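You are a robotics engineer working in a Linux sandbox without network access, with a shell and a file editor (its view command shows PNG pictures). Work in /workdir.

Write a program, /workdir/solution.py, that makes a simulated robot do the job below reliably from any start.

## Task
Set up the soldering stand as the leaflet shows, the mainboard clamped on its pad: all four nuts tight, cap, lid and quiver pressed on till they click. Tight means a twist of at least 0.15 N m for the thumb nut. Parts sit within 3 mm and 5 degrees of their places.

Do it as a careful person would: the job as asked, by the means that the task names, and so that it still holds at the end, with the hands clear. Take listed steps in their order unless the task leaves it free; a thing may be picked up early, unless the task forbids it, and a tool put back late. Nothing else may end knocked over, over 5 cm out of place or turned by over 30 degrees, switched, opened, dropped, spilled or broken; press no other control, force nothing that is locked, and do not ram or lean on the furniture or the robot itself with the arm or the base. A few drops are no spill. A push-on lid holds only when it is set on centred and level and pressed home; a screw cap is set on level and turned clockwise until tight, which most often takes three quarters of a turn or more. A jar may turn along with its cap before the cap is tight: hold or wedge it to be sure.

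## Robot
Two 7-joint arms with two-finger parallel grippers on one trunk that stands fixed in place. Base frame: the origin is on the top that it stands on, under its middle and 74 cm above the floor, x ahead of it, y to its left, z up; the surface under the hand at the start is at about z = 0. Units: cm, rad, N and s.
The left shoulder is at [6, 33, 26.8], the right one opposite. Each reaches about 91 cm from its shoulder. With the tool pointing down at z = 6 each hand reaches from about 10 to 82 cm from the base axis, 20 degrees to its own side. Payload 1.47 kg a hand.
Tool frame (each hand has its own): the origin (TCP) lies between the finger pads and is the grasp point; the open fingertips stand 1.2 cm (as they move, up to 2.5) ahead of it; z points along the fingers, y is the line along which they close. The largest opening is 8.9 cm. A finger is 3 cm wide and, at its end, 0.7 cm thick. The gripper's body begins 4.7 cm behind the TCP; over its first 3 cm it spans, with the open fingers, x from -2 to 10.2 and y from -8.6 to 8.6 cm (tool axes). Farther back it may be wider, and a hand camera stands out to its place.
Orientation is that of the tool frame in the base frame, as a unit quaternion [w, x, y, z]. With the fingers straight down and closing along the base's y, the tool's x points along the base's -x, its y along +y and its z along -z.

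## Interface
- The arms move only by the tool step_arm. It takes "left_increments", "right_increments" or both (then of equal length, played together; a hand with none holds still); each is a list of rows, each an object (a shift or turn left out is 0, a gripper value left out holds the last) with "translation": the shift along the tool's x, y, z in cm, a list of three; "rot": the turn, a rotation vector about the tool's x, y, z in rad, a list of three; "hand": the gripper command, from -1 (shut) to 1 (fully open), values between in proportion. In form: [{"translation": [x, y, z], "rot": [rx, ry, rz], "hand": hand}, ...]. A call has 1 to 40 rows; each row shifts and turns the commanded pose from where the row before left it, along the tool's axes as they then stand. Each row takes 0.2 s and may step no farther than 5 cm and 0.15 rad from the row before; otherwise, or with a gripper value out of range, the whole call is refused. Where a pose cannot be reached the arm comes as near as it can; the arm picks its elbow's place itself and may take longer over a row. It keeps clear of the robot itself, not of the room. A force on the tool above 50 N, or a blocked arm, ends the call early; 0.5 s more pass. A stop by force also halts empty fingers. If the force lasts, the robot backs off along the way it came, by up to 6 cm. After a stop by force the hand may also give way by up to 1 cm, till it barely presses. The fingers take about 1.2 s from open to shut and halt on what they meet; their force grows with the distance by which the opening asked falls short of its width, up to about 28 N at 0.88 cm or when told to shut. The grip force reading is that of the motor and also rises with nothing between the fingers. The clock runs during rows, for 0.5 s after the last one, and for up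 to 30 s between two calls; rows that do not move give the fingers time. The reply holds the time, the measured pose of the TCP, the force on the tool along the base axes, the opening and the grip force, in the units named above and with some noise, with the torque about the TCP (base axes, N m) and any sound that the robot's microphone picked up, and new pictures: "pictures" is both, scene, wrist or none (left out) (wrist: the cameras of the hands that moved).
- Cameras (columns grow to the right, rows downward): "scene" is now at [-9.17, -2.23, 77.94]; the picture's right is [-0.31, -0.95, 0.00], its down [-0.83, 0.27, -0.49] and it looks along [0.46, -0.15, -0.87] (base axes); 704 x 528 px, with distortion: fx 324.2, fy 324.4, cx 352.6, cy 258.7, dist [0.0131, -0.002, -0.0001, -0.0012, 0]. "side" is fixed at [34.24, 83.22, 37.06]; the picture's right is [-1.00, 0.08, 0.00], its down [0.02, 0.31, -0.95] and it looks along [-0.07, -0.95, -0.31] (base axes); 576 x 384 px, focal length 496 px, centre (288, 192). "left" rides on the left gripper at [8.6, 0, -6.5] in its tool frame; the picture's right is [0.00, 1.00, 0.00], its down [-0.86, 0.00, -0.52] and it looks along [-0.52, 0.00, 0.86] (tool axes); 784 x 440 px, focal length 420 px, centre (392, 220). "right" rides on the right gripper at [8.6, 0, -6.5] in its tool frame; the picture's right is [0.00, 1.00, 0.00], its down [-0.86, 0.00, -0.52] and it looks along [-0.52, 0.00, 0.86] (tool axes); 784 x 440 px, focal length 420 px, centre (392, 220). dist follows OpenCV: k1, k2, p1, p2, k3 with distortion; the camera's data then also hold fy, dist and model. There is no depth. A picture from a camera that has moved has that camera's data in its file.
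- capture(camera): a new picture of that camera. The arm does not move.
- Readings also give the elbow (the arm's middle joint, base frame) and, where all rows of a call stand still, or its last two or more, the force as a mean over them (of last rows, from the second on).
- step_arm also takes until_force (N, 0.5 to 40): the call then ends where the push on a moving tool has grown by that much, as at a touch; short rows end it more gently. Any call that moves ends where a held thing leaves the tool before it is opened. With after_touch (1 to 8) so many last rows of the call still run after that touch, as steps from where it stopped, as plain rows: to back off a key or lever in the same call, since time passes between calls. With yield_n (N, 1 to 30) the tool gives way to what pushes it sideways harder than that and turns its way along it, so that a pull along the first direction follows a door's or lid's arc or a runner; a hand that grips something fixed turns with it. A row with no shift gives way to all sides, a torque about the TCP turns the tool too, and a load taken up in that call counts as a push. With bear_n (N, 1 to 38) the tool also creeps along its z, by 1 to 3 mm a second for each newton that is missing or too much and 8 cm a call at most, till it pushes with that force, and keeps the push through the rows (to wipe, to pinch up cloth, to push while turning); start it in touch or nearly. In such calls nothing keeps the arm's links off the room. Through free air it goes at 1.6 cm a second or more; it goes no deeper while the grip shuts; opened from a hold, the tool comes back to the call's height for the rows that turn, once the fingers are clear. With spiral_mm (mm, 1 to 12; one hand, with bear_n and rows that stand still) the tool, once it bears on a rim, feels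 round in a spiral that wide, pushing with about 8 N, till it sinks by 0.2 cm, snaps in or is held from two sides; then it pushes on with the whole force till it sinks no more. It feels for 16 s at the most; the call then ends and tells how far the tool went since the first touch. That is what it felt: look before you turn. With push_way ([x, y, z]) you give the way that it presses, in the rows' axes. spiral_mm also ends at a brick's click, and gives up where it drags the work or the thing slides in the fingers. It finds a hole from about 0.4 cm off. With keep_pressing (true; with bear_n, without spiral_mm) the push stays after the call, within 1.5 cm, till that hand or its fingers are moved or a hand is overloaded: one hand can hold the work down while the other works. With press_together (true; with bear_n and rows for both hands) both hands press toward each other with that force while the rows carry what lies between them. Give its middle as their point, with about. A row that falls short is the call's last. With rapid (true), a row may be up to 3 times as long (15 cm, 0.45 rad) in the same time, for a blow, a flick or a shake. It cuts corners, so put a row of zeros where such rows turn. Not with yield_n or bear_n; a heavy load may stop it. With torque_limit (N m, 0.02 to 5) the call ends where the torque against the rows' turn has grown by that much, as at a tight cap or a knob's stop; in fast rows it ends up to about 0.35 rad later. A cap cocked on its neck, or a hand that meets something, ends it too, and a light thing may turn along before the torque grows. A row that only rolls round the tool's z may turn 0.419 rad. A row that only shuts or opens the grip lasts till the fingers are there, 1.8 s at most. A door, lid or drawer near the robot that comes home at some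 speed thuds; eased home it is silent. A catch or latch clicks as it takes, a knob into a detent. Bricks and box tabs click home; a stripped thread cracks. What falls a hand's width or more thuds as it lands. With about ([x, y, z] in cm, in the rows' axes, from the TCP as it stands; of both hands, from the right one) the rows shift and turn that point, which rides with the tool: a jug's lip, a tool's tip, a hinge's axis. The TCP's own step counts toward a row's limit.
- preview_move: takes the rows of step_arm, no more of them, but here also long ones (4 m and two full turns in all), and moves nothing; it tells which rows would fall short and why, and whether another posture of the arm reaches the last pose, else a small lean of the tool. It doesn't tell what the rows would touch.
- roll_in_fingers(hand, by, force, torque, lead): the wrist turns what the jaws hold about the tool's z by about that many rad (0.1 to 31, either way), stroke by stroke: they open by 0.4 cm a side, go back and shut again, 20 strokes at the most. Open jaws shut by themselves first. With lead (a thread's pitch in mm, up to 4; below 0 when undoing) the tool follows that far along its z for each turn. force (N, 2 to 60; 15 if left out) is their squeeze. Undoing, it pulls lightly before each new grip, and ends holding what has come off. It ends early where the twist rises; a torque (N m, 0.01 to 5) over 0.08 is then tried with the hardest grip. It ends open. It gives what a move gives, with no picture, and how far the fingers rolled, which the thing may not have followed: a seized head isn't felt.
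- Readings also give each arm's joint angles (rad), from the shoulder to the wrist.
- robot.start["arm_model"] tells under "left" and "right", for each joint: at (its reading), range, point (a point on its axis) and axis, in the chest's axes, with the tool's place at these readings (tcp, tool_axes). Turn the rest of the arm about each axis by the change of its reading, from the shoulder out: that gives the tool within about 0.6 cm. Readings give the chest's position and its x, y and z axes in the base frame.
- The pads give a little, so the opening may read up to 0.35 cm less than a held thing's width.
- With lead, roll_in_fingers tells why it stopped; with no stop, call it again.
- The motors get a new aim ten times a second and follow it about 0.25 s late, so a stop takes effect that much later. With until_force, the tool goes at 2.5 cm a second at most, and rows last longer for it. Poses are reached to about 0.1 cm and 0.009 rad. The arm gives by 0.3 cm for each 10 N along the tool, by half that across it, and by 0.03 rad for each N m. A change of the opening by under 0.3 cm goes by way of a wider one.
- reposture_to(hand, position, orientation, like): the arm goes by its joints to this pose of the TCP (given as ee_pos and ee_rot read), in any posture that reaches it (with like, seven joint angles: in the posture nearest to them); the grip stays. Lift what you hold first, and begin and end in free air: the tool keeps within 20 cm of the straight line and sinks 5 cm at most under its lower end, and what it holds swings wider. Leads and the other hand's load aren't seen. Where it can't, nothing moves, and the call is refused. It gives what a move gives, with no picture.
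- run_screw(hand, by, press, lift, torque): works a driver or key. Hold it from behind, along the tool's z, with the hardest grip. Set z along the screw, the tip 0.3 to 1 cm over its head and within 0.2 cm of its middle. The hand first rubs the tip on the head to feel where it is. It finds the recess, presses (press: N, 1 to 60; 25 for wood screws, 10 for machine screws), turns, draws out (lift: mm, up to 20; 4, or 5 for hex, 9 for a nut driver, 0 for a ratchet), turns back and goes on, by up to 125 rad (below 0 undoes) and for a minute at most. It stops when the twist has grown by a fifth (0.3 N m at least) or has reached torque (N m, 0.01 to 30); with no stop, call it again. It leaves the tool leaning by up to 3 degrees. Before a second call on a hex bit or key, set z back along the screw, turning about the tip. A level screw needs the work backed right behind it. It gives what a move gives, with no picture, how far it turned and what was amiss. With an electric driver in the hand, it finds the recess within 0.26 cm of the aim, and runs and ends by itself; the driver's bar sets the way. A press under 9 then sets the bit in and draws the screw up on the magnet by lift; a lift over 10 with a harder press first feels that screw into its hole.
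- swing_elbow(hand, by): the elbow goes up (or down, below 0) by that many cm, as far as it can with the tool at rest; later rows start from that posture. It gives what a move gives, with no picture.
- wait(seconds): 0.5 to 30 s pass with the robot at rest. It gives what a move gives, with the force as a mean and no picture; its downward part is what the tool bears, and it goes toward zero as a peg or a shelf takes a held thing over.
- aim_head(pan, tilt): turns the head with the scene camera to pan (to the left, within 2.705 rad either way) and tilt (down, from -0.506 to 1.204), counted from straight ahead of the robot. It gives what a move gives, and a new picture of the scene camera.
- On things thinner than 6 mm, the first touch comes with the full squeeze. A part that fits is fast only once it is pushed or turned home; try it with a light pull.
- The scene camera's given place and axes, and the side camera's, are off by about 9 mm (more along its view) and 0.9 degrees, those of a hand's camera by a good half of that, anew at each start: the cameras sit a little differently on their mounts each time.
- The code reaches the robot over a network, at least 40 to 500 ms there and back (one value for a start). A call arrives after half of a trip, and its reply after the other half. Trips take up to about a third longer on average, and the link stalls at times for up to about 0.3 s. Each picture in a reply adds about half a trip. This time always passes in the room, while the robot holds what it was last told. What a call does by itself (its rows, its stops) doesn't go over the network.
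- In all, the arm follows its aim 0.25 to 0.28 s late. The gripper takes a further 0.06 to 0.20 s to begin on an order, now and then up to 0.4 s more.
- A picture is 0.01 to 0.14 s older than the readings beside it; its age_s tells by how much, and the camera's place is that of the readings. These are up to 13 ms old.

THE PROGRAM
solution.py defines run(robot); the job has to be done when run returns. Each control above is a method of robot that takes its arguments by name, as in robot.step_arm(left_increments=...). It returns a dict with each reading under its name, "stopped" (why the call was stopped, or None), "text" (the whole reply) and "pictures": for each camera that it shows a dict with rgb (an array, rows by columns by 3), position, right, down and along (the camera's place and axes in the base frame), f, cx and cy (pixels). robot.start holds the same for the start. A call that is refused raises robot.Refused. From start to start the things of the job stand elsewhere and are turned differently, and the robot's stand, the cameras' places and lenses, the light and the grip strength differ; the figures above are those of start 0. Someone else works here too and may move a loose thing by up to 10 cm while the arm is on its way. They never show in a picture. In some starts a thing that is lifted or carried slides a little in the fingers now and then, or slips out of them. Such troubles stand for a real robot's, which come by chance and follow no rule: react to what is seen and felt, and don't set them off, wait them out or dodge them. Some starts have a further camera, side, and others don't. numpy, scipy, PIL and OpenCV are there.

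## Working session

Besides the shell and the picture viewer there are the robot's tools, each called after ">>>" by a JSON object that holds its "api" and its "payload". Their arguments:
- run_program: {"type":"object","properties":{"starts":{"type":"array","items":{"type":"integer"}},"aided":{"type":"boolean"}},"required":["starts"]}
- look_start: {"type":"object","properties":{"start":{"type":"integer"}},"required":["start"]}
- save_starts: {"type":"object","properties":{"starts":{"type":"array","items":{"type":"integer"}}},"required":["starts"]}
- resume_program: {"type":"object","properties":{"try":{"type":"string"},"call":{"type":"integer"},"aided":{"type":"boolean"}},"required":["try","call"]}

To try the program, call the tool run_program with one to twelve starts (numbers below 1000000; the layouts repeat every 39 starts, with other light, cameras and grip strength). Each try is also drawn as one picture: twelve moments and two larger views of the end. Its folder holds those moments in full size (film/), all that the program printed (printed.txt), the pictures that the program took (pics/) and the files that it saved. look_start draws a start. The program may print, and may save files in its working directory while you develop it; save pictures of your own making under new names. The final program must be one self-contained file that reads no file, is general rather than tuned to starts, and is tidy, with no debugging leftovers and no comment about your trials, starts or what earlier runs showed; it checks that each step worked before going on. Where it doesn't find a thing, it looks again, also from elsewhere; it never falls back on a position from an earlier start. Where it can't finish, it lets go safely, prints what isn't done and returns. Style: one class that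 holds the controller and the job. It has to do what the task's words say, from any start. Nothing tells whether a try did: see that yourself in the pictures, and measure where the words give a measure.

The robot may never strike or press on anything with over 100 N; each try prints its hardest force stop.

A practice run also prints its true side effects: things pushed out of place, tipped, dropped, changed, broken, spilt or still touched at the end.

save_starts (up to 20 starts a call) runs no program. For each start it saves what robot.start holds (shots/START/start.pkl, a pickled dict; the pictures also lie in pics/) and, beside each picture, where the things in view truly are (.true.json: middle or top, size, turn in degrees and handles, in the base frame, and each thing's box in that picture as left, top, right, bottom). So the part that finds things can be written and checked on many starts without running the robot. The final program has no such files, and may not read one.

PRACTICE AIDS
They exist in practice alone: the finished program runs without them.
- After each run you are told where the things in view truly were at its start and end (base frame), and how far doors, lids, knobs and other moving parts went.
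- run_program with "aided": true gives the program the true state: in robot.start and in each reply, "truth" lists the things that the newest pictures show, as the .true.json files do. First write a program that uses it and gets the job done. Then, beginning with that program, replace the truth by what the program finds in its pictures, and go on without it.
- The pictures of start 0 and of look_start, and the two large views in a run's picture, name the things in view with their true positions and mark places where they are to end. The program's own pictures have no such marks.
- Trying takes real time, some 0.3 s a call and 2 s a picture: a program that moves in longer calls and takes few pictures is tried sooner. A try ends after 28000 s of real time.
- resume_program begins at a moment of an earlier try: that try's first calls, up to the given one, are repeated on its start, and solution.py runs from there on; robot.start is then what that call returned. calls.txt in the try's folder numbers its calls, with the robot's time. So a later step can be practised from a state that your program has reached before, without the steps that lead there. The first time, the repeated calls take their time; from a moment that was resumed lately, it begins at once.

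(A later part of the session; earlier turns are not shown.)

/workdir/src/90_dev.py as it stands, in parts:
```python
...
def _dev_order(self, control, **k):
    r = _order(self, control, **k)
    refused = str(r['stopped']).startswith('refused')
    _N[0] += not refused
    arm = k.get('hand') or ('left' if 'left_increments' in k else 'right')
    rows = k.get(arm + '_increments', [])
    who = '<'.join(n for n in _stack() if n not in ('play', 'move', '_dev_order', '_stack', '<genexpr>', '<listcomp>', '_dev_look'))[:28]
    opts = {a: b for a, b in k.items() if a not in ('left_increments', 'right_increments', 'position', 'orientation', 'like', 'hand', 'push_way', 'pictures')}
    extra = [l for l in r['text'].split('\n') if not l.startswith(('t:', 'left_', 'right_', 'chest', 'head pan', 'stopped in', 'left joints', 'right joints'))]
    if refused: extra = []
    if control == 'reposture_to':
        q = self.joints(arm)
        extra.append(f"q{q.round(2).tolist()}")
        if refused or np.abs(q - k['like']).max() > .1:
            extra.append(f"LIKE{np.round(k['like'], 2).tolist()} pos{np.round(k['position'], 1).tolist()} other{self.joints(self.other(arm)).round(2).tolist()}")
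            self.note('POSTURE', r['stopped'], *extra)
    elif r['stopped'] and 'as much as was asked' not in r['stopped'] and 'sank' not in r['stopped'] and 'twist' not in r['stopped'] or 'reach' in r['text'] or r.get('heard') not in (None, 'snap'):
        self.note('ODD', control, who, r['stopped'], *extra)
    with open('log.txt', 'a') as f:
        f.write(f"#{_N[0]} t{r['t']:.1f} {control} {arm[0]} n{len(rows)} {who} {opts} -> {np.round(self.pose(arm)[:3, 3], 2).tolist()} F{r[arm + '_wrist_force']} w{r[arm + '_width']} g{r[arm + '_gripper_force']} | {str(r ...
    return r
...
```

>>> {"api": "run_program", "payload": {"starts": [40,67,60,59,71,52,46,64]}}

```text
start 40: the program ran to its end; ended at 6167 s after 2318 calls; force stops 0; side effects: none; picture: runs/013_start40/film.png
truly, at the start (base frame, cm): soldering stand base middle [33.3, -2.0, 2.4], turned -90.0 degrees; small heat pad middle [27.6, 42.9, 0.5], turned 148.0 degrees; customer mainboard middle [27.6, 20.7, 1.5], turned -90.0 degrees; black spacer middle [47.3, 2.3, 0.5], turned 14.0 degrees; black spacer middle [50.7, -1.2, 0.5], turned 64.0 degrees; black spacer middle [13.9, 7.4, 0.5], turned -171.0 degrees; black spacer middle [19.1, 30.7, 0.5], turned -11.0 degrees; clamp bar middle [44.2, 25.5, 1.6], turned 0.0 degrees; clamp bar middle [48.8, 25.5, 1.6], turned 0.0 degrees; large solder reel middle [47.7, -13.4, 1.4], turned -116.0 degrees; sealed rosin tin middle [12.2, -23.4, 0.9], turned -112.0 degrees; brass wool pot middle [22.9, -22.7, 1.9], turned -76.0 degrees; tip wiper middle [57.5, -31.8, 0.7], turned 56.0 degrees; cordless iron middle [36.7, -37.3, 2.1], turned -90.0 degrees; thumb nut middle [33.4, 19.6, 1.2], turned -60.0 degrees; thumb nut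 middle [27.9, 31.5, 1.2], turned 161.0 degrees
truly, at the end (base frame, cm): soldering stand base middle [33.3, -2.0, 2.4], turned -90.0 degrees; small heat pad middle [33.3, -0.5, 1.5], turned 90.0 degrees; customer mainboard middle [33.2, -0.4, 2.0], turned -90.0 degrees; black spacer middle [37.3, 2.2, 1.5], turned 24.0 degrees; black spacer middle [29.4, -3.3, 1.5], turned 24.0 degrees; black spacer middle [29.2, 2.3, 1.5], turned 169.0 degrees; clamp bar middle [33.3, -3.3, 2.3], turned -90.0 degrees; clamp bar middle [33.3, 2.2, 2.3], turned -91.0 degrees; large solder reel middle [36.6, 9.0, 2.4], turned -101.0 degrees; sealed rosin tin middle [29.5, 9.0, 1.9], turned 171.0 degrees; brass wool pot middle [36.7, -8.8, 2.4], turned -63.0 degrees; tip wiper middle [29.3, -9.1, 1.7], turned -90.0 degrees; cordless iron middle [28.6, -13.0, 1.8], turned -83.0 degrees; thumb nut middle [37.3, -3.3, 3.2], turned 104.0 degrees; thumb nut middle [29.3, 2.3, 3.2], turned 47.0 degrees; thumb nut middle [37.3, 2.3, 3.2], turned 178.0 degrees

start 67: the program ran to its end; ended at 1508 s after 709 calls; force stops 1, the hardest at 50 N; side effects: ph sim tipped; ph back tipped; ph sim was pushed out of place; ph back was pushed out of place; picture: runs/013_start67/film.png
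truly, at the start (base frame, cm): soldering stand base middle [23.3, -22.0, 2.4], turned -90.0 degrees; small heat pad middle [37.5, 18.9, 0.8], turned 43.0 degrees; customer mainboard middle [17.6, 0.7, 1.5], turned -88.0 degrees; black spacer middle [20.4, 6.4, 1.0], turned 171.0 degrees; black spacer middle [37.7, -7.1, 0.5], turned -92.0 degrees; black spacer middle [24.1, -5.0, 0.7], turned -7.0 degrees; black spacer middle [39.7, -3.8, 0.8], turned -65.0 degrees; clamp bar middle [34.1, 6.1, 1.6], turned 2.0 degrees; clamp bar middle [38.6, 6.2, 1.6], turned 2.0 degrees; large solder reel middle [28.7, -64.6, 1.7], turned 97.0 degrees; sealed rosin tin middle [14.4, -45.9, 1.4], turned -93.0 degrees; brass wool pot middle [5.3, -17.4, 1.4], turned 138.0 degrees; tip wiper middle [36.2, -15.1, 0.7], turned 99.0 degrees; cordless iron middle [26.8, -59.6, 2.1], turned -88.0 degrees; thumb nut middle [46.6, 2.9, 0.7], turned -84.0 degrees; thumb nut middle [2.9, -11.0, 0.7], turned -170.0 degrees
truly, at the end (base frame, cm): soldering stand base middle [23.3, -22.0, 2.4], turned -90.0 degrees; small heat pad middle [35.4, 41.0, 1.9], turned 138.0 degrees; customer mainboard middle [23.3, -20.3, 1.2], turned -89.0 degrees; black spacer middle [19.3, -23.3, 1.5], turned 143.0 degrees; black spacer middle [27.4, -23.3, 1.5], turned -106.0 degrees; black spacer middle [27.3, -17.7, 1.5], turned 98.0 degrees; black spacer middle [19.2, -17.7, 1.5], turned -62.0 degrees; clamp bar middle [23.4, -17.7, 2.3], turned -90.0 degrees; clamp bar middle [49.6, -66.8, 0.3], turned 93.0 degrees; large solder reel middle [28.7, -64.6, 1.7], turned 97.0 degrees; sealed rosin tin middle [14.4, -45.9, 1.4], turned -93.0 degrees; brass wool pot middle [5.3, -17.4, 1.4], turned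 138.0 degrees; tip wiper middle [36.2, -15.1, 0.7], turned 99.0 degrees; cordless iron middle [26.8, -59.6, 2.1], turned -88.0 degrees; thumb nut middle [46.6, 2.9, 0.7], turned -84.0 degrees; thumb nut middle [2.9, -11.0, 0.7], turned -170.0 degrees

start 60: the program ran to its end; ended at 1471 s after 710 calls; force stops 0; side effects: none; picture: runs/013_start60/film.png
truly, at the start (base frame, cm): soldering stand base middle [31.9, 8.1, 2.4], turned 91.0 degrees; small heat pad middle [21.5, 45.2, 0.9], turned -10.0 degrees; customer mainboard middle [27.6, 30.7, 1.5], turned -90.0 degrees; black spacer middle [45.9, 14.6, 0.5], turned -39.0 degrees; black spacer middle [20.7, 37.0, 0.5], turned 21.0 degrees; black spacer middle [5.1, 19.1, 0.5], turned -8.0 degrees; black spacer middle [13.3, 13.6, 0.5], turned -18.0 degrees; clamp bar middle [44.2, 35.5, 1.6], turned 0.0 degrees; clamp bar middle [48.8, 35.5, 1.6], turned 0.0 degrees; large solder reel middle [45.3, -2.6, 1.4], turned 75.0 degrees; sealed rosin tin middle [52.5, -17.4, 0.9], turned 89.0 degrees; brass wool pot middle [29.7, -14.8, 1.9], turned 119.0 degrees; tip wiper middle [34.9, -37.5, 0.7], turned -77.0 degrees; cordless iron middle [34.3, -28.7, 2.1], turned -88.0 degrees; thumb nut middle [30.4, 47.8, 0.7], turned 179.0 degrees; thumb nut middle [34.6, 27.1, 1.2], turned 71.0 degrees
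truly, at the end (base frame, cm): soldering stand base middle [31.9, 8.1, 2.4], turned 91.0 degrees; small heat pad middle [33.8, 70.3, 1.6], turned 69.0 degrees; customer mainboard middle [30.5, 6.5, 1.4], turned 90.0 degrees; black spacer middle [28.0, 3.7, 1.9], turned -129.0 degrees; black spacer middle [35.8, 9.5, 1.5], turned -20.0 degrees; black spacer middle [5.1, 19.1, 0.5], turned -8.0 degrees; black spacer middle [36.0, 3.8, 1.5], turned -74.0 degrees; clamp bar middle [44.2, 35.5, 1.6], turned 0.0 degrees; clamp bar middle [48.8, 35.5, 1.6], turned 0.0 degrees; large solder reel middle [45.3, -2.6, 1.4], turned 75.0 degrees; sealed rosin tin middle [52.5, -17.4, 0.9], turned 89.0 degrees; brass wool pot middle [29.7, -14.8, 1.9], turned 119.0 degrees; tip wiper middle [34.9, -37.5, 0.7], turned -77.0 degrees; cordless iron middle [34.3, -28.7, 2.1], turned -88.0 degrees; thumb nut middle [30.4, 47.8, 0.7], turned 179.0 degrees; thumb nut middle [34.6, 27.1, 1.2], turned 71.0 degrees

start 59: the program ran to its end; ended at 3299 s after 1470 calls; force stops 0; side effects: none; picture: runs/013_start59/film.png
truly, at the start (base frame, cm): soldering stand base middle [28.3, -37.0, 2.4], turned -90.0 degrees; small heat pad middle [18.1, 2.7, 0.8], turned -32.0 degrees; customer mainboard middle [22.3, -14.7, 1.5], turned -90.0 degrees; black spacer middle [16.1, -39.2, 0.5], turned -104.0 degrees; black spacer middle [44.1, -39.2, 0.5], turned 119.0 degrees; black spacer middle [28.1, 5.0, 0.5], turned 95.0 degrees; black spacer middle [15.4, -33.2, 0.5], turned 96.0 degrees; clamp bar middle [38.9, -9.9, 1.6], turned 0.0 degrees; clamp bar middle [43.5, -9.9, 1.6], turned 0.0 degrees; large solder reel middle [45.6, -63.9, 1.4], turned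 50.0 degrees; sealed rosin tin middle [29.6, -70.8, 1.4], turned 83.0 degrees; brass wool pot middle [10.8, -67.9, 1.9], turned 94.0 degrees; tip wiper middle [42.4, -46.2, 0.7], turned -23.0 degrees; cordless iron middle [19.2, -76.0, 2.1], turned -100.0 degrees; thumb nut middle [39.3, -25.1, 0.7], turned 34.0 degrees; thumb nut middle [50.7, -7.0, 0.7], turned 64.0 degrees
truly, at the end (base frame, cm): soldering stand base middle [28.3, -37.0, 2.4], turned -90.0 degrees; small heat pad middle [28.3, -35.5, 1.5], turned 90.0 degrees; customer mainboard middle [28.2, -35.4, 2.0], turned -89.0 degrees; black spacer middle [24.3, -32.7, 1.5], turned -122.0 degrees; black spacer middle [32.3, -38.3, 1.5], turned 125.0 degrees; black spacer middle [32.3, -32.7, 1.5], turned 30.0 degrees; black spacer middle [15.4, -33.2, 0.5], turned 96.0 degrees; clamp bar middle [28.4, -38.3, 2.3], turned -91.0 degrees; clamp bar middle [28.3, -32.6, 2.3], turned -90.0 degrees; large solder reel middle [31.6, -26.0, 2.4], turned 95.0 degrees; sealed rosin tin middle [24.5, -26.0, 1.9], turned 175.0 degrees; brass wool pot middle [31.7, -43.8, 2.4], turned 139.0 degrees; tip wiper middle [24.3, -44.0, 1.7], turned 90.0 degrees; cordless iron middle [26.7, -40.5, 1.8], turned 87.0 degrees; thumb nut middle [39.3, -25.1, 0.7], turned 34.0 degrees; thumb nut middle [50.7, -7.0, 0.7], turned 64.0 degrees

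start 71: the program ran to its end; ended at 7936 s after 3544 calls; force stops 0; side effects: none; picture: runs/013_start71/film.png
truly, at the start (base frame, cm): soldering stand base middle [33.3, -32.0, 2.4], turned -90.0 degrees; small heat pad middle [21.0, 4.3, 0.8], turned 175.0 degrees; customer mainboard middle [27.5, -9.3, 1.5], turned -90.0 degrees; black spacer middle [51.9, 2.9, 0.8], turned 41.0 degrees; black spacer middle [32.2, -15.3, 0.7], turned -175.0 degrees; black spacer middle [46.5, 9.6, 0.5], turned -120.0 degrees; black spacer middle [23.3, -20.6, 0.5], turned 14.0 degrees; clamp bar middle [44.2, -4.5, 1.6], turned 0.0 degrees; clamp bar middle [48.8, -4.5, 1.6], turned 0.0 degrees; large solder reel middle [41.3, -51.8, 1.9], turned -87.0 degrees; sealed rosin tin middle [38.3, -78.1, 0.9], turned 129.0 degrees; brass wool pot middle [16.6, -50.5, 1.8], turned -142.0 degrees; tip wiper middle [46.6, -41.4, 0.7], turned 102.0 degrees; cordless iron middle [31.7, -65.8, 2.1], turned -87.0 degrees; thumb nut middle [45.8, -25.4, 0.7], turned 62.0 degrees; thumb nut middle [16.2, -23.7, 0.7], turned -4.0 degrees
truly, at the end (base frame, cm): soldering stand base middle [33.2, -32.0, 2.4], turned -90.0 degrees; small heat pad middle [18.9, 4.2, 0.5], turned 177.0 degrees; customer mainboard middle [33.3, -30.5, 1.2], turned -89.0 degrees; black spacer middle [37.3, -27.8, 1.5], turned 22.0 degrees; black spacer middle [37.3, -33.3, 1.5], turned 112.0 degrees; black spacer middle [29.3, -27.7, 1.5], turned -145.0 degrees; black spacer middle [29.2, -33.2, 1.5], turned -47.0 degrees; clamp bar middle [33.2, -27.8, 2.3], turned -90.0 degrees; clamp bar middle [33.2, -33.3, 2.3], turned 89.0 degrees; large solder reel middle [41.3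, -51.8, 1.9], turned -87.0 degrees; sealed rosin tin middle [38.3, -78.1, 0.9], turned 129.0 degrees; brass wool pot middle [16.6, -50.5, 1.8], turned -142.0 degrees; tip wiper middle [46.6, -41.4, 0.7], turned 102.0 degrees; cordless iron middle [31.7, -65.8, 2.1], turned -87.0 degrees; thumb nut middle [29.2, -33.3, 3.2], turned 160.0 degrees; thumb nut middle [16.2, -23.5, 0.7], turned -6.0 degrees

start 52: the program ran to its end; ended at 1832 s after 838 calls; force stops 0; side effects: none; picture: runs/013_start52/film.png
truly, at the start (base frame, cm): soldering stand base middle [33.3, -2.0, 2.4], turned -90.0 degrees; small heat pad middle [29.9, 39.6, 0.8], turned -120.0 degrees; customer mainboard middle [27.6, 20.7, 1.5], turned -90.0 degrees; black spacer middle [52.6, 23.7, 0.7], turned 86.0 degrees; black spacer middle [49.0, 1.4, 0.5], turned -21.0 degrees; black spacer middle [49.3, 6.1, 0.5], turned -126.0 degrees; black spacer middle [44.8, 39.3, 0.5], turned 85.0 degrees; clamp bar middle [44.2, 25.5, 1.6], turned 0.0 degrees; clamp bar middle [48.8, 25.5, 1.6], turned 0.0 degrees; large solder reel middle [20.3, -14.2, 1.4], turned -158.0 degrees; sealed rosin tin middle [22.5, -30.7, 1.4], turned 172.0 degrees; brass wool pot middle [32.8, -27.6, 1.9], turned -49.0 degrees; tip wiper middle [48.0, -10.2, 0.7], turned 7.0 degrees; cordless iron middle [32.6, -40.4, 2.1], turned -104.0 degrees; thumb nut middle [12.8, 1.8, 0.7], turned -99.0 degrees; thumb nut middle [49.2, 11.8, 0.7], turned -86.0 degrees
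truly, at the end (base frame, cm): soldering stand base middle [33.3, -2.0, 2.4], turned -90.0 degrees; small heat pad middle [36.1, 5.3, 2.7], turned -178.0 degrees; customer mainboard middle [35.6, -7.4, 1.7], turned 152.0 degrees; black spacer middle [58.4, 35.1, 0.7], turned 87.0 degrees; black spacer middle [49.2, 1.4, 0.5], turned -22.0 degrees; black spacer middle [49.4, 6.2, 0.5], turned -114.0 degrees; black spacer middle [29.3, 2.2, 1.5], turned 9.0 degrees; clamp bar middle [44.2, 25.5, 1.6], turned 0.0 degrees; clamp bar middle [48.8, 25.5, 1.6], turned 0.0 degrees; large solder reel middle [20.3, -14.2, 1.4], turned -158.0 degrees; sealed rosin tin middle [22.5, -30.7, 1.4], turned 172.0 degrees; brass wool pot middle [32.8, -27.6, 1.9], turned -49.0 degrees; tip wiper middle [48.0, -10.2, 0.7], turned 7.0 degrees; cordless iron middle [32.6, -40.4, 2.1], turned -104.0 degrees; thumb nut middle [12.8, 1.8, 0.7], turned -99.0 degrees; thumb nut middle [49.2, 11.8, 0.7], turned -86.0 degrees

start 46: the program ran to its end; ended at 10162 s after 4090 calls; force stops 0; side effects: none; picture: runs/013_start46/film.png
truly, at the start (base frame, cm): soldering stand base middle [29.5, -22.3, 2.4], turned 0.0 degrees; small heat pad middle [43.9, 18.1, 0.5], turned 108.0 degrees; customer mainboard middle [27.6, -4.3, 1.5], turned -90.0 degrees; black spacer middle [33.8, -12.0, 0.5], turned -56.0 degrees; black spacer middle [60.0, 0.0, 0.5], turned 7.0 degrees; black spacer middle [29.7, 4.3, 1.0], turned 127.0 degrees; black spacer middle [26.1, -34.8, 0.5], turned -18.0 degrees; clamp bar middle [44.2, 0.5, 1.6], turned 0.0 degrees; clamp bar middle [48.8, 0.5, 1.6], turned 0.0 degrees; large solder reel middle [38.8, -55.0, 1.9], turned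 76.0 degrees; sealed rosin tin middle [31.2, -68.5, 0.9], turned -150.0 degrees; brass wool pot middle [42.1, -72.7, 1.4], turned -94.0 degrees; tip wiper middle [36.5, -47.0, 1.2], turned -53.0 degrees; cordless iron middle [34.7, -61.8, 2.1], turned -89.0 degrees; thumb nut middle [55.7, -2.6, 0.7], turned 178.0 degrees; thumb nut middle [49.0, -15.6, 0.7], turned -102.0 degrees
truly, at the end (base frame, cm): soldering stand base middle [29.6, -22.3, 2.4], turned 0.0 degrees; small heat pad middle [28.1, -22.3, 1.5], turned 180.0 degrees; customer mainboard middle [28.1, -22.4, 2.0], turned 1.0 degrees; black spacer middle [30.8, -26.3, 1.5], turned -33.0 degrees; black spacer middle [30.9, -18.2, 1.5], turned -38.0 degrees; black spacer middle [25.3, -18.3, 1.5], turned 99.0 degrees; black spacer middle [25.3, -26.3, 1.5], turned -67.0 degrees; clamp bar middle [25.2, -22.3, 2.3], turned 0.0 degrees; clamp bar middle [30.9, -22.2, 2.3], turned 0.0 degrees; large solder reel middle [18.5, -19.1, 2.4], turned -27.0 degrees; sealed rosin tin middle [18.6, -26.0, 1.9], turned 93.0 degrees; brass wool pot middle [36.4, -18.8, 2.4], turned -19.0 degrees; tip wiper middle [36.5, -26.2, 1.7], turned 0.0 degrees; cordless iron middle [42.0, -26.2, 1.8], turned 177.0 degrees; thumb nut middle [30.9, -18.3, 3.2], turned 90.0 degrees; thumb nut middle [25.3, -26.3, 3.2], turned -96.0 degrees

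start 64: the program ran to its end; ended at 4176 s after 1652 calls; force stops 0; side effects: none; picture: runs/013_start64/film.png
truly, at the start (base frame, cm): soldering stand base middle [28.9, -6.1, 2.4], turned 10.0 degrees; small heat pad middle [42.7, 34.8, 0.8], turned 46.0 degrees; customer mainboard middle [22.8, 17.3, 1.5], turned -91.0 degrees; black spacer middle [35.8, 6.2, 0.5], turned 39.0 degrees; black spacer middle [43.5, 9.7, 0.5], turned 113.0 degrees; black spacer middle [14.3, 22.4, 0.5], turned 13.0 degrees; black spacer middle [15.3, 11.8, 0.5], turned -11.0 degrees; clamp bar middle [39.5, 21.8, 1.6], turned -1.0 degrees; clamp bar middle [44.1, 21.7, 1.6], turned -1.0 degrees; large solder reel middle [17.4, -28.2, 1.8], turned -156.0 degrees; sealed rosin tin middle [35.2, -29.2, 1.4], turned 44.0 degrees; brass wool pot middle [43.3, -25.5, 1.9], turned -27.0 degrees; tip wiper middle [54.8, -35.0, 0.7], turned 40.0 degrees; cordless iron middle [31.7, -42.3, 2.0], turned -90.0 degrees; thumb nut middle [29.2, 11.0, 1.0], turned 2.0 degrees; thumb nut middle [24.5, 29.9, 1.2], turned -56.0 degrees
truly, at the end (base frame, cm): soldering stand base middle [28.9, -6.1, 2.4], turned 10.0 degrees; small heat pad middle [27.4, -6.3, 1.5], turned 10.0 degrees; customer mainboard middle [27.4, -6.4, 2.0], turned 11.0 degrees; black spacer middle [23.9, -2.9, 1.5], turned 168.0 degrees; black spacer middle [29.5, -1.9, 1.5], turned 99.0 degrees; black spacer middle [25.4, -10.8, 1.5], turned -26.0 degrees; clamp bar middle [24.7, -6.9, 2.3], turned 10.0 degrees; clamp bar middle [30.2, -5.9, 2.3], turned 10.0 degrees; large solder reel middle [17.5, -4.8, 2.4], turned 103.0 degrees; sealed rosin tin middle [18.7, -11.7, 1.9],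 turned 99.0 degrees; brass wool pot middle [34.9, -1.5, 2.4], turned 55.0 degrees; tip wiper middle [36.5, -8.7, 1.7], turned -170.0 degrees; cordless iron middle [34.8, -5.5, 2.7], turned 130.0 degrees; thumb nut middle [25.4, -10.8, 3.2], turned -118.0 degrees; thumb nut middle [24.0, -2.9, 3.2], turned 44.0 degrees; thumb nut middle [5.0, 20.1, 0.7], turned -158.0 degrees
```

```bash
cd /workdir; for n in 40 67 60 59 71 52 46 64; do echo "== $n"; grep -E "=====|FAILED|RESULT" runs/013_start$n/printed.txt | awk '{ if ($3=="=====") printf "%s:%d ", $4, $1; else if ($3=="FAILED") printf "[FAIL] "; else print }'; done
```

```text
== 40
0:113 1:219 2:269 3:335 4:486 5:553 6:789 7:904 8:952 9:1184 10:1406 11:1631 12:2069 13:2337 14:2405 15:2459 16:2549 17:2789 18:2841 [FAIL] 19:5721 [FAIL] inspect:6147 6166.6 #2266 RESULT undone ['quiver', 'iron'] failed [18, 19]
== 67
0:93 [FAIL] 1:419 [FAIL] 2:606 3:708 4:814 5:963 6:1016 7:1061 [FAIL] inspect:1488 1507.6 #668 RESULT undone ['pad', 'mainboard', 'bar', 'nut', 'nut', 'nut', 'nut', 'tin', 'reel', 'cap', 'wiper', 'pot', 'lid', 'quiver', 'iron'] failed [0, 1, 7]
== 60
0:93 [FAIL] 1:255 [FAIL] 2:455 3:544 4:660 5:1081 [FAIL] inspect:1455 1471.1 #687 RESULT undone ['pad', 'mainboard', 'spacer', 'bar', 'bar', 'nut', 'nut', 'nut', 'nut', 'tin', 'reel', 'cap', 'wiper', 'pot', 'lid', 'quiver', 'iron'] failed [0, 1, 5]
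== 59
0:97 1:170 2:219 3:327 4:420 [FAIL] 5:807 6:855 7:905 12:954 13:1196 14:1260 15:1311 16:1363 17:1408 18:1458 [FAIL] 19:2599 [FAIL] inspect:3277 3298.7 #1369 RESULT undone ['spacer', 'nut', 'nut', 'nut', 'nut', 'quiver', 'iron'] failed [4, 18, 19]
== 71
0:92 [FAIL] 1:5782 [FAIL] 2:6001 3:6080 4:6169 5:6236 6:6342 7:6382 8:6450 9:6709 10:6975 11:7477 [FAIL] inspect:7919 7936.4 #3512 RESULT undone ['pad', 'mainboard', 'nut', 'tin', 'reel', 'cap', 'wiper', 'pot', 'lid', 'quiver', 'iron'] failed [0, 1, 11]
== 52
0:107 [FAIL] 1:298 [FAIL] 2:1238 3:1344 [FAIL] inspect:1813 1831.6 #837 RESULT undone ['pad', 'mainboard', 'spacer', 'spacer', 'spacer', 'bar', 'bar', 'nut', 'nut', 'nut', 'nut', 'tin', 'reel', 'cap', 'wiper', 'pot', 'lid', 'quiver', 'iron'] failed [0, 1, 3]
== 46
0:97 1:2602 2:2648 3:2754 4:2802 5:2849 6:2895 7:2941 8:2987 9:3260 10:3480 11:3698 12:3913 13:4234 14:4435 [FAIL] 15:4747 16:4800 17:4843 18:5032 [FAIL] 19:8369 [FAIL] inspect:10142 10161.4 #4019 RESULT undone ['cap', 'quiver', 'iron'] failed [14, 18, 19]
== 64
0:102 1:173 2:220 3:270 4:376 5:427 6:672 7:719 8:765 9:1248 10:1684 [FAIL] 11:2382 12:2925 13:2966 14:3212 15:3369 16:3423 17:3464 18:3511 [FAIL] 19:3892 [FAIL] inspect:4156 4176.3 #1547 RESULT undone ['nut', 'quiver', 'iron'] failed [10, 18, 19]
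```

```bash
cd /workdir; f(){ awk -v a=$2 -v b=$3 '$1>=a && $1<=b' runs/013_start$1/printed.txt | sed 's/  */ /g; s/\[ /[/g; s/the force on the tool changed by as much as was asked/TOUCH/; s/stopped in row [0-9]* ([a-z]* hand)://' | cut -c1-${4:-170}; }; declare -f f > /tmp/f.sh; cp /tmp/f.sh tools/f.sh; f 40 60 960
```

```text
74.2 #35 calibration [np.float64(0.82), np.float64(0.8), np.float64(0.76), np.float64(0.72), np.float64(0.79)]
74.2 #35 left mount [-0.23 0.55 0.81] [-0.0016 0.0087 -0.0025] base [33.402 -1.904 0.069] [0.0015 -0.0007 -1.5691] 0.78
82.6 #39 POSTURE None q[0.85, 0.03, 0.18, 1.89, -0.48, 0.98, 2.1] LIKE[1.01, 0.03, 0.02, 1.89, -0.48, 0.98, 2.1] pos[40.7, 10.2, 31.0] other[-0.03, -0.5, 0.01, 1.65, 0.01
93.5 #44 POSTURE None q[1.09, -0.02, -0.21, 2.33, -0.0, 0.84, -0.86] LIKE[0.89, -0.03, 0.0, 2.33, -0.0, 0.84, -0.86] pos[33.0, 0.1, 14.4] other[-0.03, -0.5, 0.01, 1.65, 0
113.7 #54 calibration [np.float64(0.68), np.float64(0.64), np.float64(0.74), np.float64(0.7), np.float64(0.71), np.float64(0.78)]
113.7 #54 right mount [0.26 0.25 0.71] [-0.0109 -0.0041 -0.0078] base [33.33 -1.966 0.067] [0.0021 -0.0005 -1.5695] 0.72
113.7 #54 tray [37.4 25.5 0.1] 0 0.88
113.7 #54 tray [37.4 -29.5 0.2] 0 0.78
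113.7 #54 tray [67.8 12.7 -0. ] 0 0.41
113.7 #54 tray [70. -22.4 0. ] 0 0.27
113.7 #54 tray [41.9 -43.6 -0. ] 0 0.19
113.7 #54 pad [27.7 42.9 0.2] 1 0.91
113.7 #54 reel [47.9 -13.3 0.1] 1 0.87
113.7 #54 wiper [57.6 -31.8 0.2] 2 0.93
113.7 #54 iron [45.4 -37.3 2. ] 90 0.63
113.7 #54 tin [12.3 -23.5 0.2] 2 0.68
113.7 #54 tin [23.1 -22.6 2.1] 93 0.63
113.7 #54 tin [27.7 30.7 1.7] 87 0.34
113.7 #54 tin [43.2 -3.7 2. ] 84 0.33
113.7 #54 tin [33.5 20.8 2.2] 90 0.31
113.7 #54 tin [12.1 12. 1.6] 80 0.27
113.7 #54 pot [23.2 -22.7 0.7] 9 0.82
113.7 #54 pot [32.6 18.5 0.1] 2 0.57
113.7 #54 pot [27.9 32.7 -0.3] 3 0.45
113.7 #54 pot [27.9 32.7 -0.2] 3 0.45
113.7 #54 pot [49.4 -26.8 0.2] 3 0.35
113.7 #54 pot [74.4 30.4 0.2] 0 0.3
113.7 #54 pot [43.1 -4.5 0.2] 4 0.28
113.7 #54 pot [11.9 11.4 0.2] 1 0.24
113.7 #54 pot [10.9 35. 0.2] 2 0.2
113.7 #54 pot [51.9 26.1 0.2] 2 0.14
113.7 #54 pot [38.8 -38. 0.3] 4 -0.01
113.7 #54 mainboard [27.7 20.7 1.6] 1 0.75
113.7 #54 mainboard [38.8 -1.1 1.7] 1 0.59
113.7 #54 mainboard [14.8 -7.1 1.5] 4 0.48
113.7 #54 mainboard [44.1 23.7 1.6] 3 0.38
113.7 #54 mainboard [49. 24.4 1.4] 2 0.38
113.7 #54 mainboard [44.1 23.5 1.5] 1 0.37
113.7 #54 mainboard [11.3 36. 1.5] 2 0.31
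113.7 #54 mainboard [12.6 -34.9 1.4] 2 0.27
113.7 #54 mainboard [45.7 -27.9 1.4] 1 0.27
113.7 #54 mainboard [32.4 -42. 1.4] 3 0.26
113.7 #54 mainboard [47.1 -13.2 1.6] 1 -0.2
113.7 #54 bar [49. 25.6 1.3] 3 0.87
113.7 #54 bar [49. 25.6 1.3] 3 0.85
113.7 #54 bar [44.4 25.6 1.3] 2 0.84
113.7 #54 bar [44.4 25.6 1.3] 2 0.84
113.7 #54 bar [49. 26.8 1.3] 4 0.67
113.7 #54 bar [44.4 26.8 1.2] 2 0.64
113.7 #54 lid [14.3 -7.2 0.1] 1 0.81
113.7 #54 lid [45.8 -27. 0.8] 5 0.26
113.7 #54 lid [32. -42.4 1. ] 177 0.17
113.7 #54 cap [31.8 -43.7 0.1] 1 0.76
113.7 #54 cap [44.9 -26.6 1.7] 94 0.47
113.7 #54 cap [14.4 7.1 1.6] 101 0.44
113.7 #54 cap [51.1 -1.7 1.3] 94 0.38
113.7 #54 cap [41.6 1.7 1.5] 96 0.36
113.7 #54 cap [41.6 4.6 1.5] 96 0.36
113.7 #54 cap [20.5 31.3 1.4] 82 0.35
113.7 #54 cap [47.9 2.9 1.2] 90 0.34
113.7 #54 cap [11.8 -33.9 1.6] 98 0.29
113.7 #54 cap [13.5 -23.2 1.5] 84 0.11
113.7 #54 nut [28.1 31.5 0.6] 2 0.86
113.7 #54 nut [10.2 12.1 0.1] 2 0.86
113.7 #54 nut [44.5 -4.5 0. ] 16 0.85
113.7 #54 nut [33.5 19.6 0.6] 3 0.84
113.7 #54 nut [49.4 -27.4 0.9] 39 0.41
113.7 #54 nut [46.8 22.2 0.9] 39 0.4
113.7 #54 nut [50.4 22.8 1.1] 77 0.39
113.7 #54 nut [26.5 34.1 0. ] 35 0.38
113.7 #54 nut [51.3 24.9 1.3] 94 0.36
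113.7 #54 nut [40.1 -38.8 1. ] 95 0.33
113.7 #54 nut [26. -20.1 1.4] 92 0.31
113.7 #54 nut [45.2 -27.6 0.2] 7 0.27
113.7 #54 spacer [14. 7.3 0.2] 4 0.82
113.7 #54 spacer [19.3 30.7 0.2] 3 0.79
113.7 #54 spacer [50.9 -1.1 0. ] 2 0.78
113.7 #54 spacer [47.5 2.4 0. ] 3 0.74
113.7 #54 spacer [44.3 -26.9 1. ] 104 0.53
113.7 #54 spacer [41.5 3.2 0.9] 96 0.34
113.7 #54 spacer [41.5 -0.3 0.9] 96 0.32
113.7 #54 spacer [13.9 -24.2 1.1] 103 0.32
113.7 #54 spacer [11.1 12.6 1.1] 88 0.32
113.7 #54 spacer [13. -34.4 0.2] 4 0.3
113.7 #54 spacer [12.9 34.7 0. ] 2 0.2
113.7 #54 quiver [45.1 -26.7 0.6] 0 0.72
113.7 #54 quiver [12.1 -34.8 -0. ] 1 0.29
113.7 #54 quiver [41.9 4. -0. ] 5 0.26
113.7 #54 quiver [41.9 1.8 0.2] 6 0.25
113.7 #54 quiver [12.6 33.7 0.3] 1 0.25
113.7 #54 quiver [11.3 12.5 0.2] 1 0.08
113.7 #54 quiver [13.6 -23.3 0.2] 1 -0.03
113.7 #54 ===== 0 pad
152.7 #60 locate pad [27.66 42.98 0.14] 1 0.91
152.7 #60 plan pad left direct 0.1 [0. 0. 2.4] lean 0 slants [0, 0] to [33.3 -0.5 1.1] 0 
159.3 #64 follow pad [-0. -0.02 -0. ] -0.0 0.85
167.3 #67 hold pad [-0.03 0.01 2.05] change [-0.03 0.01 -0. ] [-0. -0.005 0.002] 0.84
169.5 #68 ODD step_arm lower<lift<attempt<fill<run<  the held thing left the tool; the commanded pose is now the measured one
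187.2 #75 locate pad [27.69 43.13 0.12] 0 0.93
187.2 #75 plan pad left direct 0.1 [0. 0. 2.4] lean 0 slants [0, 0] to [33.3 -0.5 1.1] 0 
193.7 #79 follow pad [-0.02 -0.01 0. ] -0.001 0.86
201.7 #82 hold pad [-0.04 0.01 2.06] change [-0.03 0.01 -0. ] [-0. -0.004 -0.003] 0.81
210.7 #86 hold pad [-0.04 0.01 2.06] change [-0. 0. -0.] [-0. -0.003 -0. ] 0.88
210.7 #86 follow base [0.06 0.08 0. ] 0.002 0.51
215.4 #88 short [0.03 -0.01 0.02] [-0.1, -0.3, 0.3] d): the force on the tool changed by as much 
219.1 #90 follow pad [0.02 -0.02 -0. ] 0.002 0.88
219.1 #90 ===== 1 mainboard
234.0 #96 locate mainboard [27.67 20.77 1.58] 0 0.77
234.0 #96 plan mainboard right direct 0.38 [-0. 0. 1.7] lean 0 slants [0, 0] to [33.4 -0.4 2. ] 0 
239.9 #98 POSTURE None q[0.42, -0.02, 0.17, 1.67, 0.0, 1.5, 1.25] LIKE[0.59, -0.03, 0.0, 1.68, 0.0, 1.49, 1.25] pos[44.8, -6.9, 36.6] other[0.02, -0.5, -0.01, 1.65, -0.0,
246.0 #101 follow mainboard [-0.06 -0.02 0. ] 0.0 0.69
253.7 #104 hold mainboard [0.02 0.08 1.92] change [0.04 0.08 -0. ] [-0.001 -0.008 -0.019] 0.68
261.9 #108 hold mainboard [-0.01 0.09 1.89] change [-0.03 0.01 -0.04] [0.002 -0. -0.023] 0.48
261.9 #108 follow base [-0.05 -0.08 0. ] -0.002 0.63
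266.2 #110 short [0.01 0.12 0.66] [0.5, 0.6, 1.0] nd): the force on the tool changed by as muc 
269.4 #112 follow mainboard [0.02 0.05 0. ] 0.003 0.66
269.4 #112 ===== 2 spacer
275.0 #115 POSTURE None q[1.12, -0.06, 0.26, 2.38, 0.02, 0.82, -1.92] LIKE[1.38, -0.06, 0.0, 2.38, -0.0, 0.82, -1.9] pos[13.9, 7.8, 14.0] other[0.02, -0.5, -0.01, 1.65, -
282.7 #118 POSTURE None q[1.12, -0.06, 0.2, 2.38, 0.02, 0.82, 1.82] LIKE[1.32, -0.06, 0.0, 2.38, -0.0, 0.82, 1.83] pos[16.1, 7.3, 14.0] other[0.02, -0.5, -0.01, 1.65, -0.
283.8 #119 locate spacer [13.89 7.4 0.09] 1 0.81
283.8 #119 plan spacer right direct 0.0 [0. 0. 2.77] lean 0 slants [0, 0] to [29.3 2.3 1.1] 0 
288.4 #121 POSTURE None q[1.07, 0.04, 0.22, 2.26, -0.01, 0.84, -0.02] LIKE[1.29, 0.04, 0.0, 2.26, -0.0, 0.84, -0.02] pos[18.5, 9.9, 14.0] other[0.02, -0.5, -0.01, 1.65, -
292.2 #123 follow spacer [0.01 -0.02 -0. ] -0.0 0.78
299.6 #126 hold spacer [-0.11 -0.01 2.23] change [-0.02 -0.01 -0. ] [0. -0. 0.] 0.44
305.6 #129 POSTURE None q[0.88, -0.03, 0.11, 2.34, 0.0, 0.83, -0.06] LIKE[0.99, -0.03, 0.0, 2.34, 0.0, 0.83, -0.06] pos[29.4, 2.4, 14.0] other[0.02, -0.5, -0.01, 1.65, -0
307.1 #130 hold spacer [-0.11 -0.01 2.23] change [-0. -0.01 0. ] [-0. 0. 0.] 0.57
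307.1 #130 follow base [0. 0.02 -0. ] -0.001 0.6
311.5 #132 short [0.04 0. 2.21] [-0.3, 0.6, 0.7] nd): the force on the tool changed by as muc 
313.3 #133 short [0.04 -0.01 2.16] [-1.1, -0.2, -0.1] nd): the force on the tool changed by as muc 
331.5 #134 short [-0. -0.19 0.63] [0.3, 0.0, 7.4] 
335.3 #136 follow spacer [-0.09 -0.03 -0. ] -0.0 0.68
335.3 #136 ===== 3 spacer
350.4 #143 locate spacer [19.06 30.74 0.08] 2 0.77
350.4 #143 plan spacer left direct 0.36 [0. 0. 2.77] lean 0 slants [0, 0] to [37.3 2.4 1.1] 0 
361.9 #148 POSTURE None q[1.04, -0.55, -0.66, 2.43, 1.82, -0.2, -2.18] LIKE[1.05, -0.55, -0.68, 2.4, 1.95, -0.2, -2.32] pos[53.8, 25.7, 32.9] other[0.01, -0.5, -0.0, 1.65
367.3 #151 follow spacer [0.11 0.03 0. ] 0.0 0.84
374.8 #154 hold spacer [-0.09 -0.01 2.25] change [-0.04 -0.01 -0. ] [-0. -0.001 -0. ] 0.5
379.8 #156 POSTURE refused: it found no way there; nothing moved q[1.42, -0.58, -0.91, 2.65, 2.58, -0.96, -2.46] LIKE[1.1, -0.28, -0.46, 2.47, 1.29, -0.06, -1.23] pos[51.
379.8 #156 POSTURE refused: it found no way there; nothing moved q[1.42, -0.58, -0.91, 2.65, 2.58, -0.96, -2.46] LIKE[1.1, -0.28, -0.46, 2.47, 1.29, -0.06, -0.97] pos[51.
379.8 #156 POSTURE refused: it found no way there; nothing moved q[1.42, -0.58, -0.91, 2.65, 2.58, -0.96, -2.46] LIKE[1.1, -0.28, -0.46, 2.47, 1.29, -0.06, -1.49] pos[51.
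379.8 #156 POSTURE refused: it found no way there; nothing moved q[1.42, -0.58, -0.91, 2.65, 2.58, -0.96, -2.46] LIKE[1.1, -0.28, -0.46, 2.47, 1.29, -0.06, -0.71] pos[51.
414.0 #169 locate spacer [50.8 -1.09 0.06] 1 0.82
414.0 #169 plan spacer right direct 0.47 [0. 0. 2.77] lean 0 slants [0, 0] to [37.3 2.4 1.1] 0 
427.0 #174 follow spacer [-0.07 -0.07 -0. ] 0.0 0.79
453.1 #186 locate spacer [47.37 2.31 0.09] 1 0.84
453.1 #186 plan spacer right direct 0.1 [0. 0. 2.77] lean 0 slants [0, 0] to [37.3 2.4 1.1] 0 
461.6 #190 follow spacer [-0.04 0.02 0. ] -0.0 0.85
468.9 #193 hold spacer [-0.1 -0. 2.23] change [-0.03 -0. -0. ] [0. -0.001 0. ] 0.48
476.7 #197 hold spacer [-0.1 -0.01 2.23] change [-0. -0. -0.] [0. -0.001 0. ] 0.66
476.7 #197 follow base [-0.03 -0.07 -0.01] 0.001 0.65
483.2 #199 short [0.02 -0.08 0.74] [0.5, -0.7, 0.8] and): the force on the tool changed by as mu 
486.6 #201 follow spacer [0.03 -0.03 0. ] -0.0 0.7
486.6 #201 ===== 4 spacer
502.1 #208 locate spacer [51.25 -1.17 0.25] 0 0.0
502.1 #208 spacer [45.2 -8.5 0.1] 1 0.74
502.1 #208 spacer [45.1 -25.6 1. ] 92 0.6
502.1 #208 spacer [45.8 -26.5 1. ] 96 0.59
502.1 #208 spacer [41. -8.4 0.7] 83 0.42
502.1 #208 spacer [45.3 -4.5 0. ] 4 0.42
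502.1 #208 spacer [36.8 15.6 1.2] 93 0.33
502.1 #208 spacer [50.8 -12.2 0.9] 87 0.2
502.1 #208 spacer [49.2 14.7 0. ] 12 0.17
509.6 #210 POSTURE None q[0.42, 0.08, 0.17, 2.22, -0.02, 0.84, -1.86] LIKE[0.58, 0.08, 0.0, 2.22, -0.0, 0.85, -1.88] pos[44.4, -7.8, 14.0] other[0.03, -0.5, -0.02, 1.65, 
518.4 #214 locate spacer [45.28 -8.5 0.07] 2 0.8
518.4 #214 plan spacer right direct 0.07 [0. 0. 2.77] lean 0 slants [0, 0] to [29.3 -3.3 1.1] 0 
527.7 #218 follow spacer [-0.02 -0.01 -0. ] -0.0 0.67
535.1 #221 hold spacer [-0.05 -0.01 2.16] change [-0.04 -0.01 -0. ] [0. -0. -0.] 0.33
543.7 #225 hold spacer [-0.03 -0.01 2.14] change [-0.02 -0.01 -0.01] [-0. 0. 0.] 0.61
543.7 #225 follow base [0.03 0.05 0.02] 0.001 0.58
550.2 #227 short [0.03 -0. 0.79] [1.0, 0.2, 0.6] and): the force on the tool changed by as mu 
553.6 #229 follow spacer [0.02 0.05 -0. ] -0.0 0.68
553.6 #229 ===== 5 spacer
568.8 #236 locate spacer [19.17 30.67 0.08] 2 0.76
568.8 #236 plan spacer left direct 0.31 [0. 0. 2.77] lean 0 slants [0, 0] to [37.3 -3.3 1.1] 0 
579.5 #241 POSTURE None q[1.06, -0.55, -0.67, 2.43, 1.8, -0.21, -2.17] LIKE[1.06, -0.54, -0.68, 2.39, 1.95, -0.2, -2.32] pos[53.9, 25.6, 32.9] other[0.0, -0.5, 0.0, 1.66,
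585.1 #244 follow spacer [0.07 0.05 -0. ] 0.0 0.83
592.6 #247 hold spacer [-0.09 -0.01 2.26] change [-0.05 -0.01 -0. ] [-0. -0.001 -0. ] 0.49
597.6 #249 POSTURE refused: it found no way there; nothing moved q[1.44, -0.58, -0.92, 2.64, 2.58, -0.96, -2.45] LIKE[1.15, -0.22, -0.46, 2.39, 1.29, -0.05, -1.18] pos[52
597.6 #249 POSTURE refused: it found no way there; nothing moved q[1.44, -0.58, -0.92, 2.64, 2.58, -0.96, -2.45] LIKE[1.15, -0.22, -0.46, 2.39, 1.29, -0.05, -1.45] pos[52
597.6 #249 POSTURE refused: it found no way there; nothing moved q[1.44, -0.58, -0.92, 2.64, 2.58, -0.96, -2.45] LIKE[1.15, -0.22, -0.46, 2.39, 1.29, -0.05, -0.92] pos[52
597.6 #249 POSTURE refused: it found no way there; nothing moved q[1.44, -0.58, -0.92, 2.64, 2.58, -0.96, -2.45] LIKE[1.15, -0.22, -0.46, 2.39, 1.29, -0.05, -1.71] pos[52
628.2 #263 POSTURE None q[0.88, -0.03, 0.13, 2.47, -0.31, 1.56, 2.88] LIKE[1.02, -0.03, 0.0, 2.47, -0.31, 1.56, 2.89] pos[22.7, 20.3, 14.0] other[0.0, -0.5, 0.0, 1.66, -0
629.5 #264 locate spacer [19.21 30.61 0.1 ] 1 0.8
629.5 #264 plan spacer left direct 0.31 [0. 0. 2.77] lean 0 slants [0, 0] to [37.3 -3.3 1.1] 0 
644.2 #270 follow spacer [-0.03 -0.02 0. ] -0.0 0.84
651.6 #273 hold spacer [-0.08 -0. 2.19] change [-0. -0. -0.] [-0. -0.001 0. ] 0.49
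656.4 #275 POSTURE refused: it found no way there; nothing moved q[1.46, -0.56, -0.94, 2.63, 2.58, -0.95, -2.45] LIKE[1.16, -0.21, -0.47, 2.39, 1.29, -0.04, -0.53] pos[52
656.4 #275 POSTURE refused: it found no way there; nothing moved q[1.46, -0.56, -0.94, 2.63, 2.58, -0.95, -2.45] LIKE[1.16, -0.21, -0.47, 2.39, 1.29, -0.04, -1.97] pos[52
656.4 #275 POSTURE refused: it found no way there; nothing moved q[1.46, -0.56, -0.94, 2.63, 2.58, -0.95, -2.45] LIKE[1.16, -0.21, -0.47, 2.39, 1.29, -0.04, -0.27] pos[52
656.4 #275 POSTURE refused: it found no way there; nothing moved q[1.46, -0.56, -0.94, 2.63, 2.58, -0.95, -2.45] LIKE[1.16, -0.21, -0.47, 2.39, 1.29, -0.04, -2.36] pos[52
686.9 #289 POSTURE None q[0.87, -0.03, 0.15, 2.47, -0.31, 1.56, 2.89] LIKE[1.02, -0.03, 0.0, 2.47, -0.31, 1.56, 2.89] pos[22.6, 20.2, 14.0] other[0.0, -0.5, 0.0, 1.66, 0.
688.2 #290 locate spacer [19.19 30.54 0.08] 0 0.8
688.2 #290 plan spacer left direct 0.48 [0. 0. 2.77] lean 0 slants [0, 0] to [37.3 -3.3 1.1] 0 
702.7 #296 follow spacer [0.01 -0. 0. ] 0.0 0.83
710.1 #299 hold spacer [-0.08 -0.01 2.22] change [-0.06 -0. -0. ] [-0. -0.001 0. ] 0.49
715.0 #301 POSTURE refused: it found no way there; nothing moved q[1.46, -0.57, -0.91, 2.64, 2.58, -0.95, -2.43] LIKE[1.16, -0.22, -0.46, 2.39, 1.29, -0.04, 0.13] pos[51.
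715.0 #301 POSTURE refused: it found no way there; nothing moved q[1.46, -0.57, -0.91, 2.64, 2.58, -0.95, -2.43] LIKE[1.16, -0.22, -0.46, 2.39, 1.3, -0.04, -2.62] pos[51.
715.0 #301 POSTURE refused: it found no way there; nothing moved q[1.46, -0.57, -0.91, 2.64, 2.58, -0.95, -2.43] LIKE[1.16, -0.22, -0.46, 2.39, 1.29, -0.05, -1.17] pos[51
715.0 #301 POSTURE refused: it found no way there; nothing moved q[1.46, -0.57, -0.91, 2.64, 2.58, -0.95, -2.43] LIKE[1.16, -0.22, -0.46, 2.39, 1.29, -0.05, -1.44] pos[51
745.3 #315 POSTURE None q[0.87, -0.03, 0.16, 2.47, -0.31, 1.56, 2.88] LIKE[1.03, -0.03, 0.0, 2.47, -0.31, 1.56, 2.89] pos[22.5, 20.1, 14.0] other[0.0, -0.5, 0.0, 1.66, 0.
746.6 #316 locate spacer [19.19 30.45 0.13] 1 0.8
746.6 #316 plan spacer right direct 1.86 [0.1 0. 2.96] lean 10 slants [10, 10] to [37.3 -3.3 1.1] 0 
760.6 #322 follow spacer [-0.08 -0.06 -0. ] -0.0 0.83
768.1 #325 hold spacer [-0.01 -0.01 2.48] change [-0.01 -0.01 -0. ] [0. -0. -0.] 0.45
777.1 #329 hold spacer [-0.01 -0.02 2.48] change [-0. -0.01 0. ] [0. -0.001 -0. ] 0.68
777.1 #329 follow base [-0.02 -0.01 -0.03] -0.001 0.6
781.2 #331 short [0.1 0.02 2.22] [0.0, 0.5, -0.2] nd): the force on the tool changed by as muc 
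786.1 #332 short [0.07 -0.03 0.3 ] [0.2, -0.4, 1.2] and): the force on the tool changed by as mu 
789.3 #334 follow spacer [0.01 -0.03 -0. ] -0.0 0.71
789.3 #334 ===== 6 bar
804.0 #340 locate bar [48.94 25.56 1.36] 4 0.87
804.0 #340 plan bar left direct 1.21 [0. -0. 2.62] lean 0 slants [4, 0] to [33.3 2.3 2.1] 0 
809.8 #343 follow bar [0. 0.02 0. ] -0.008 0.8
817.6 #346 ODD step_arm grip<close_on<seize<attempt<  the held thing left the tool; the commanded pose is now the measured one
837.3 #354 locate bar [44.36 25.58 1.37] 6 0.86
837.3 #354 plan bar left direct 1.15 [0. -0. 2.62] lean 0 slants [6, 0] to [33.3 2.3 2.1] 0 
842.9 #357 follow bar [-0.02 0.03 0. ] -0.004 0.8
850.7 #360 ODD step_arm grip<close_on<seize<attempt<  the held thing left the tool; the commanded pose is now the measured one
869.3 #367 POSTURE None q[0.08, -0.0, 0.12, 2.32, -0.0, 0.83, -1.86] LIKE[0.2, -0.0, 0.0, 2.32, -0.0, 0.83, -1.86] pos[48.4, 24.6, 14.0] other[0.0, -0.5, -0.0, 1.65, 0.0,
870.4 #368 locate bar [49.86 25.53 1.35] 4 0.86
870.4 #368 plan bar left direct 1.31 [0. 0. 2.32] lean 0 slants [4, 0] to [33.3 2.3 2.1] 0 
876.1 #369 POSTURE None q[0.05, -0.02, 0.13, 2.36, -0.02, 0.74, 1.75] LIKE[0.18, -0.02, 0.0, 2.36, -0.02, 0.74, 1.75] pos[49.4, 25.5, 14.0] other[0.0, -0.5, -0.0, 1.65, 0
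879.2 #371 follow bar [0.01 0.01 0. ] 0.002 0.82
886.7 #374 hold bar [-0.03 0.01 2.12] change [-0. 0.01 -0. ] [0. -0.003 -0.003] 0.8
895.1 #378 hold bar [-0.03 0.02 2.12] change [0. 0. -0.] [0. 0.001 0.003] 0.84
895.1 #378 follow base [0.05 0.08 -0.02] 0.001 0.62
901.1 #380 short [-0.02 0. 0.07] [-0.4, 0.8, -0.1] nd): the force on the tool changed by as muc 
904.6 #382 follow bar [-0.01 -0.03 0. ] 0.005 0.89
904.6 #382 ===== 7 bar
918.3 #388 locate bar [45.74 25.55 1.37] 4 0.84
918.3 #388 plan bar left direct 0.97 [0. -0. 2.62] lean 0 slants [4, 0] to [33.4 -3.2 2.1] 0 
927.2 #391 follow bar [0. 0.01 -0. ] 0.001 0.83
934.6 #394 hold bar [0. 0. 2.37] change [-0.01 0. -0. ] [0. -0.001 -0.004] 0.8
942.9 #398 hold bar [0.01 0. 2.37] change [0.01 0. -0. ] [0. 0. 0.004] 0.85
942.9 #398 follow base [0.02 -0. 0.03] -0.0 0.58
949.0 #400 short [-0.02 -0.04 0.05] [0.0, -0.2, 0.4] nd): the force on the tool changed by as muc 
952.7 #402 follow bar [0. -0.01 0. ] 0.0 0.87
952.7 #402 ===== 8 nut
```

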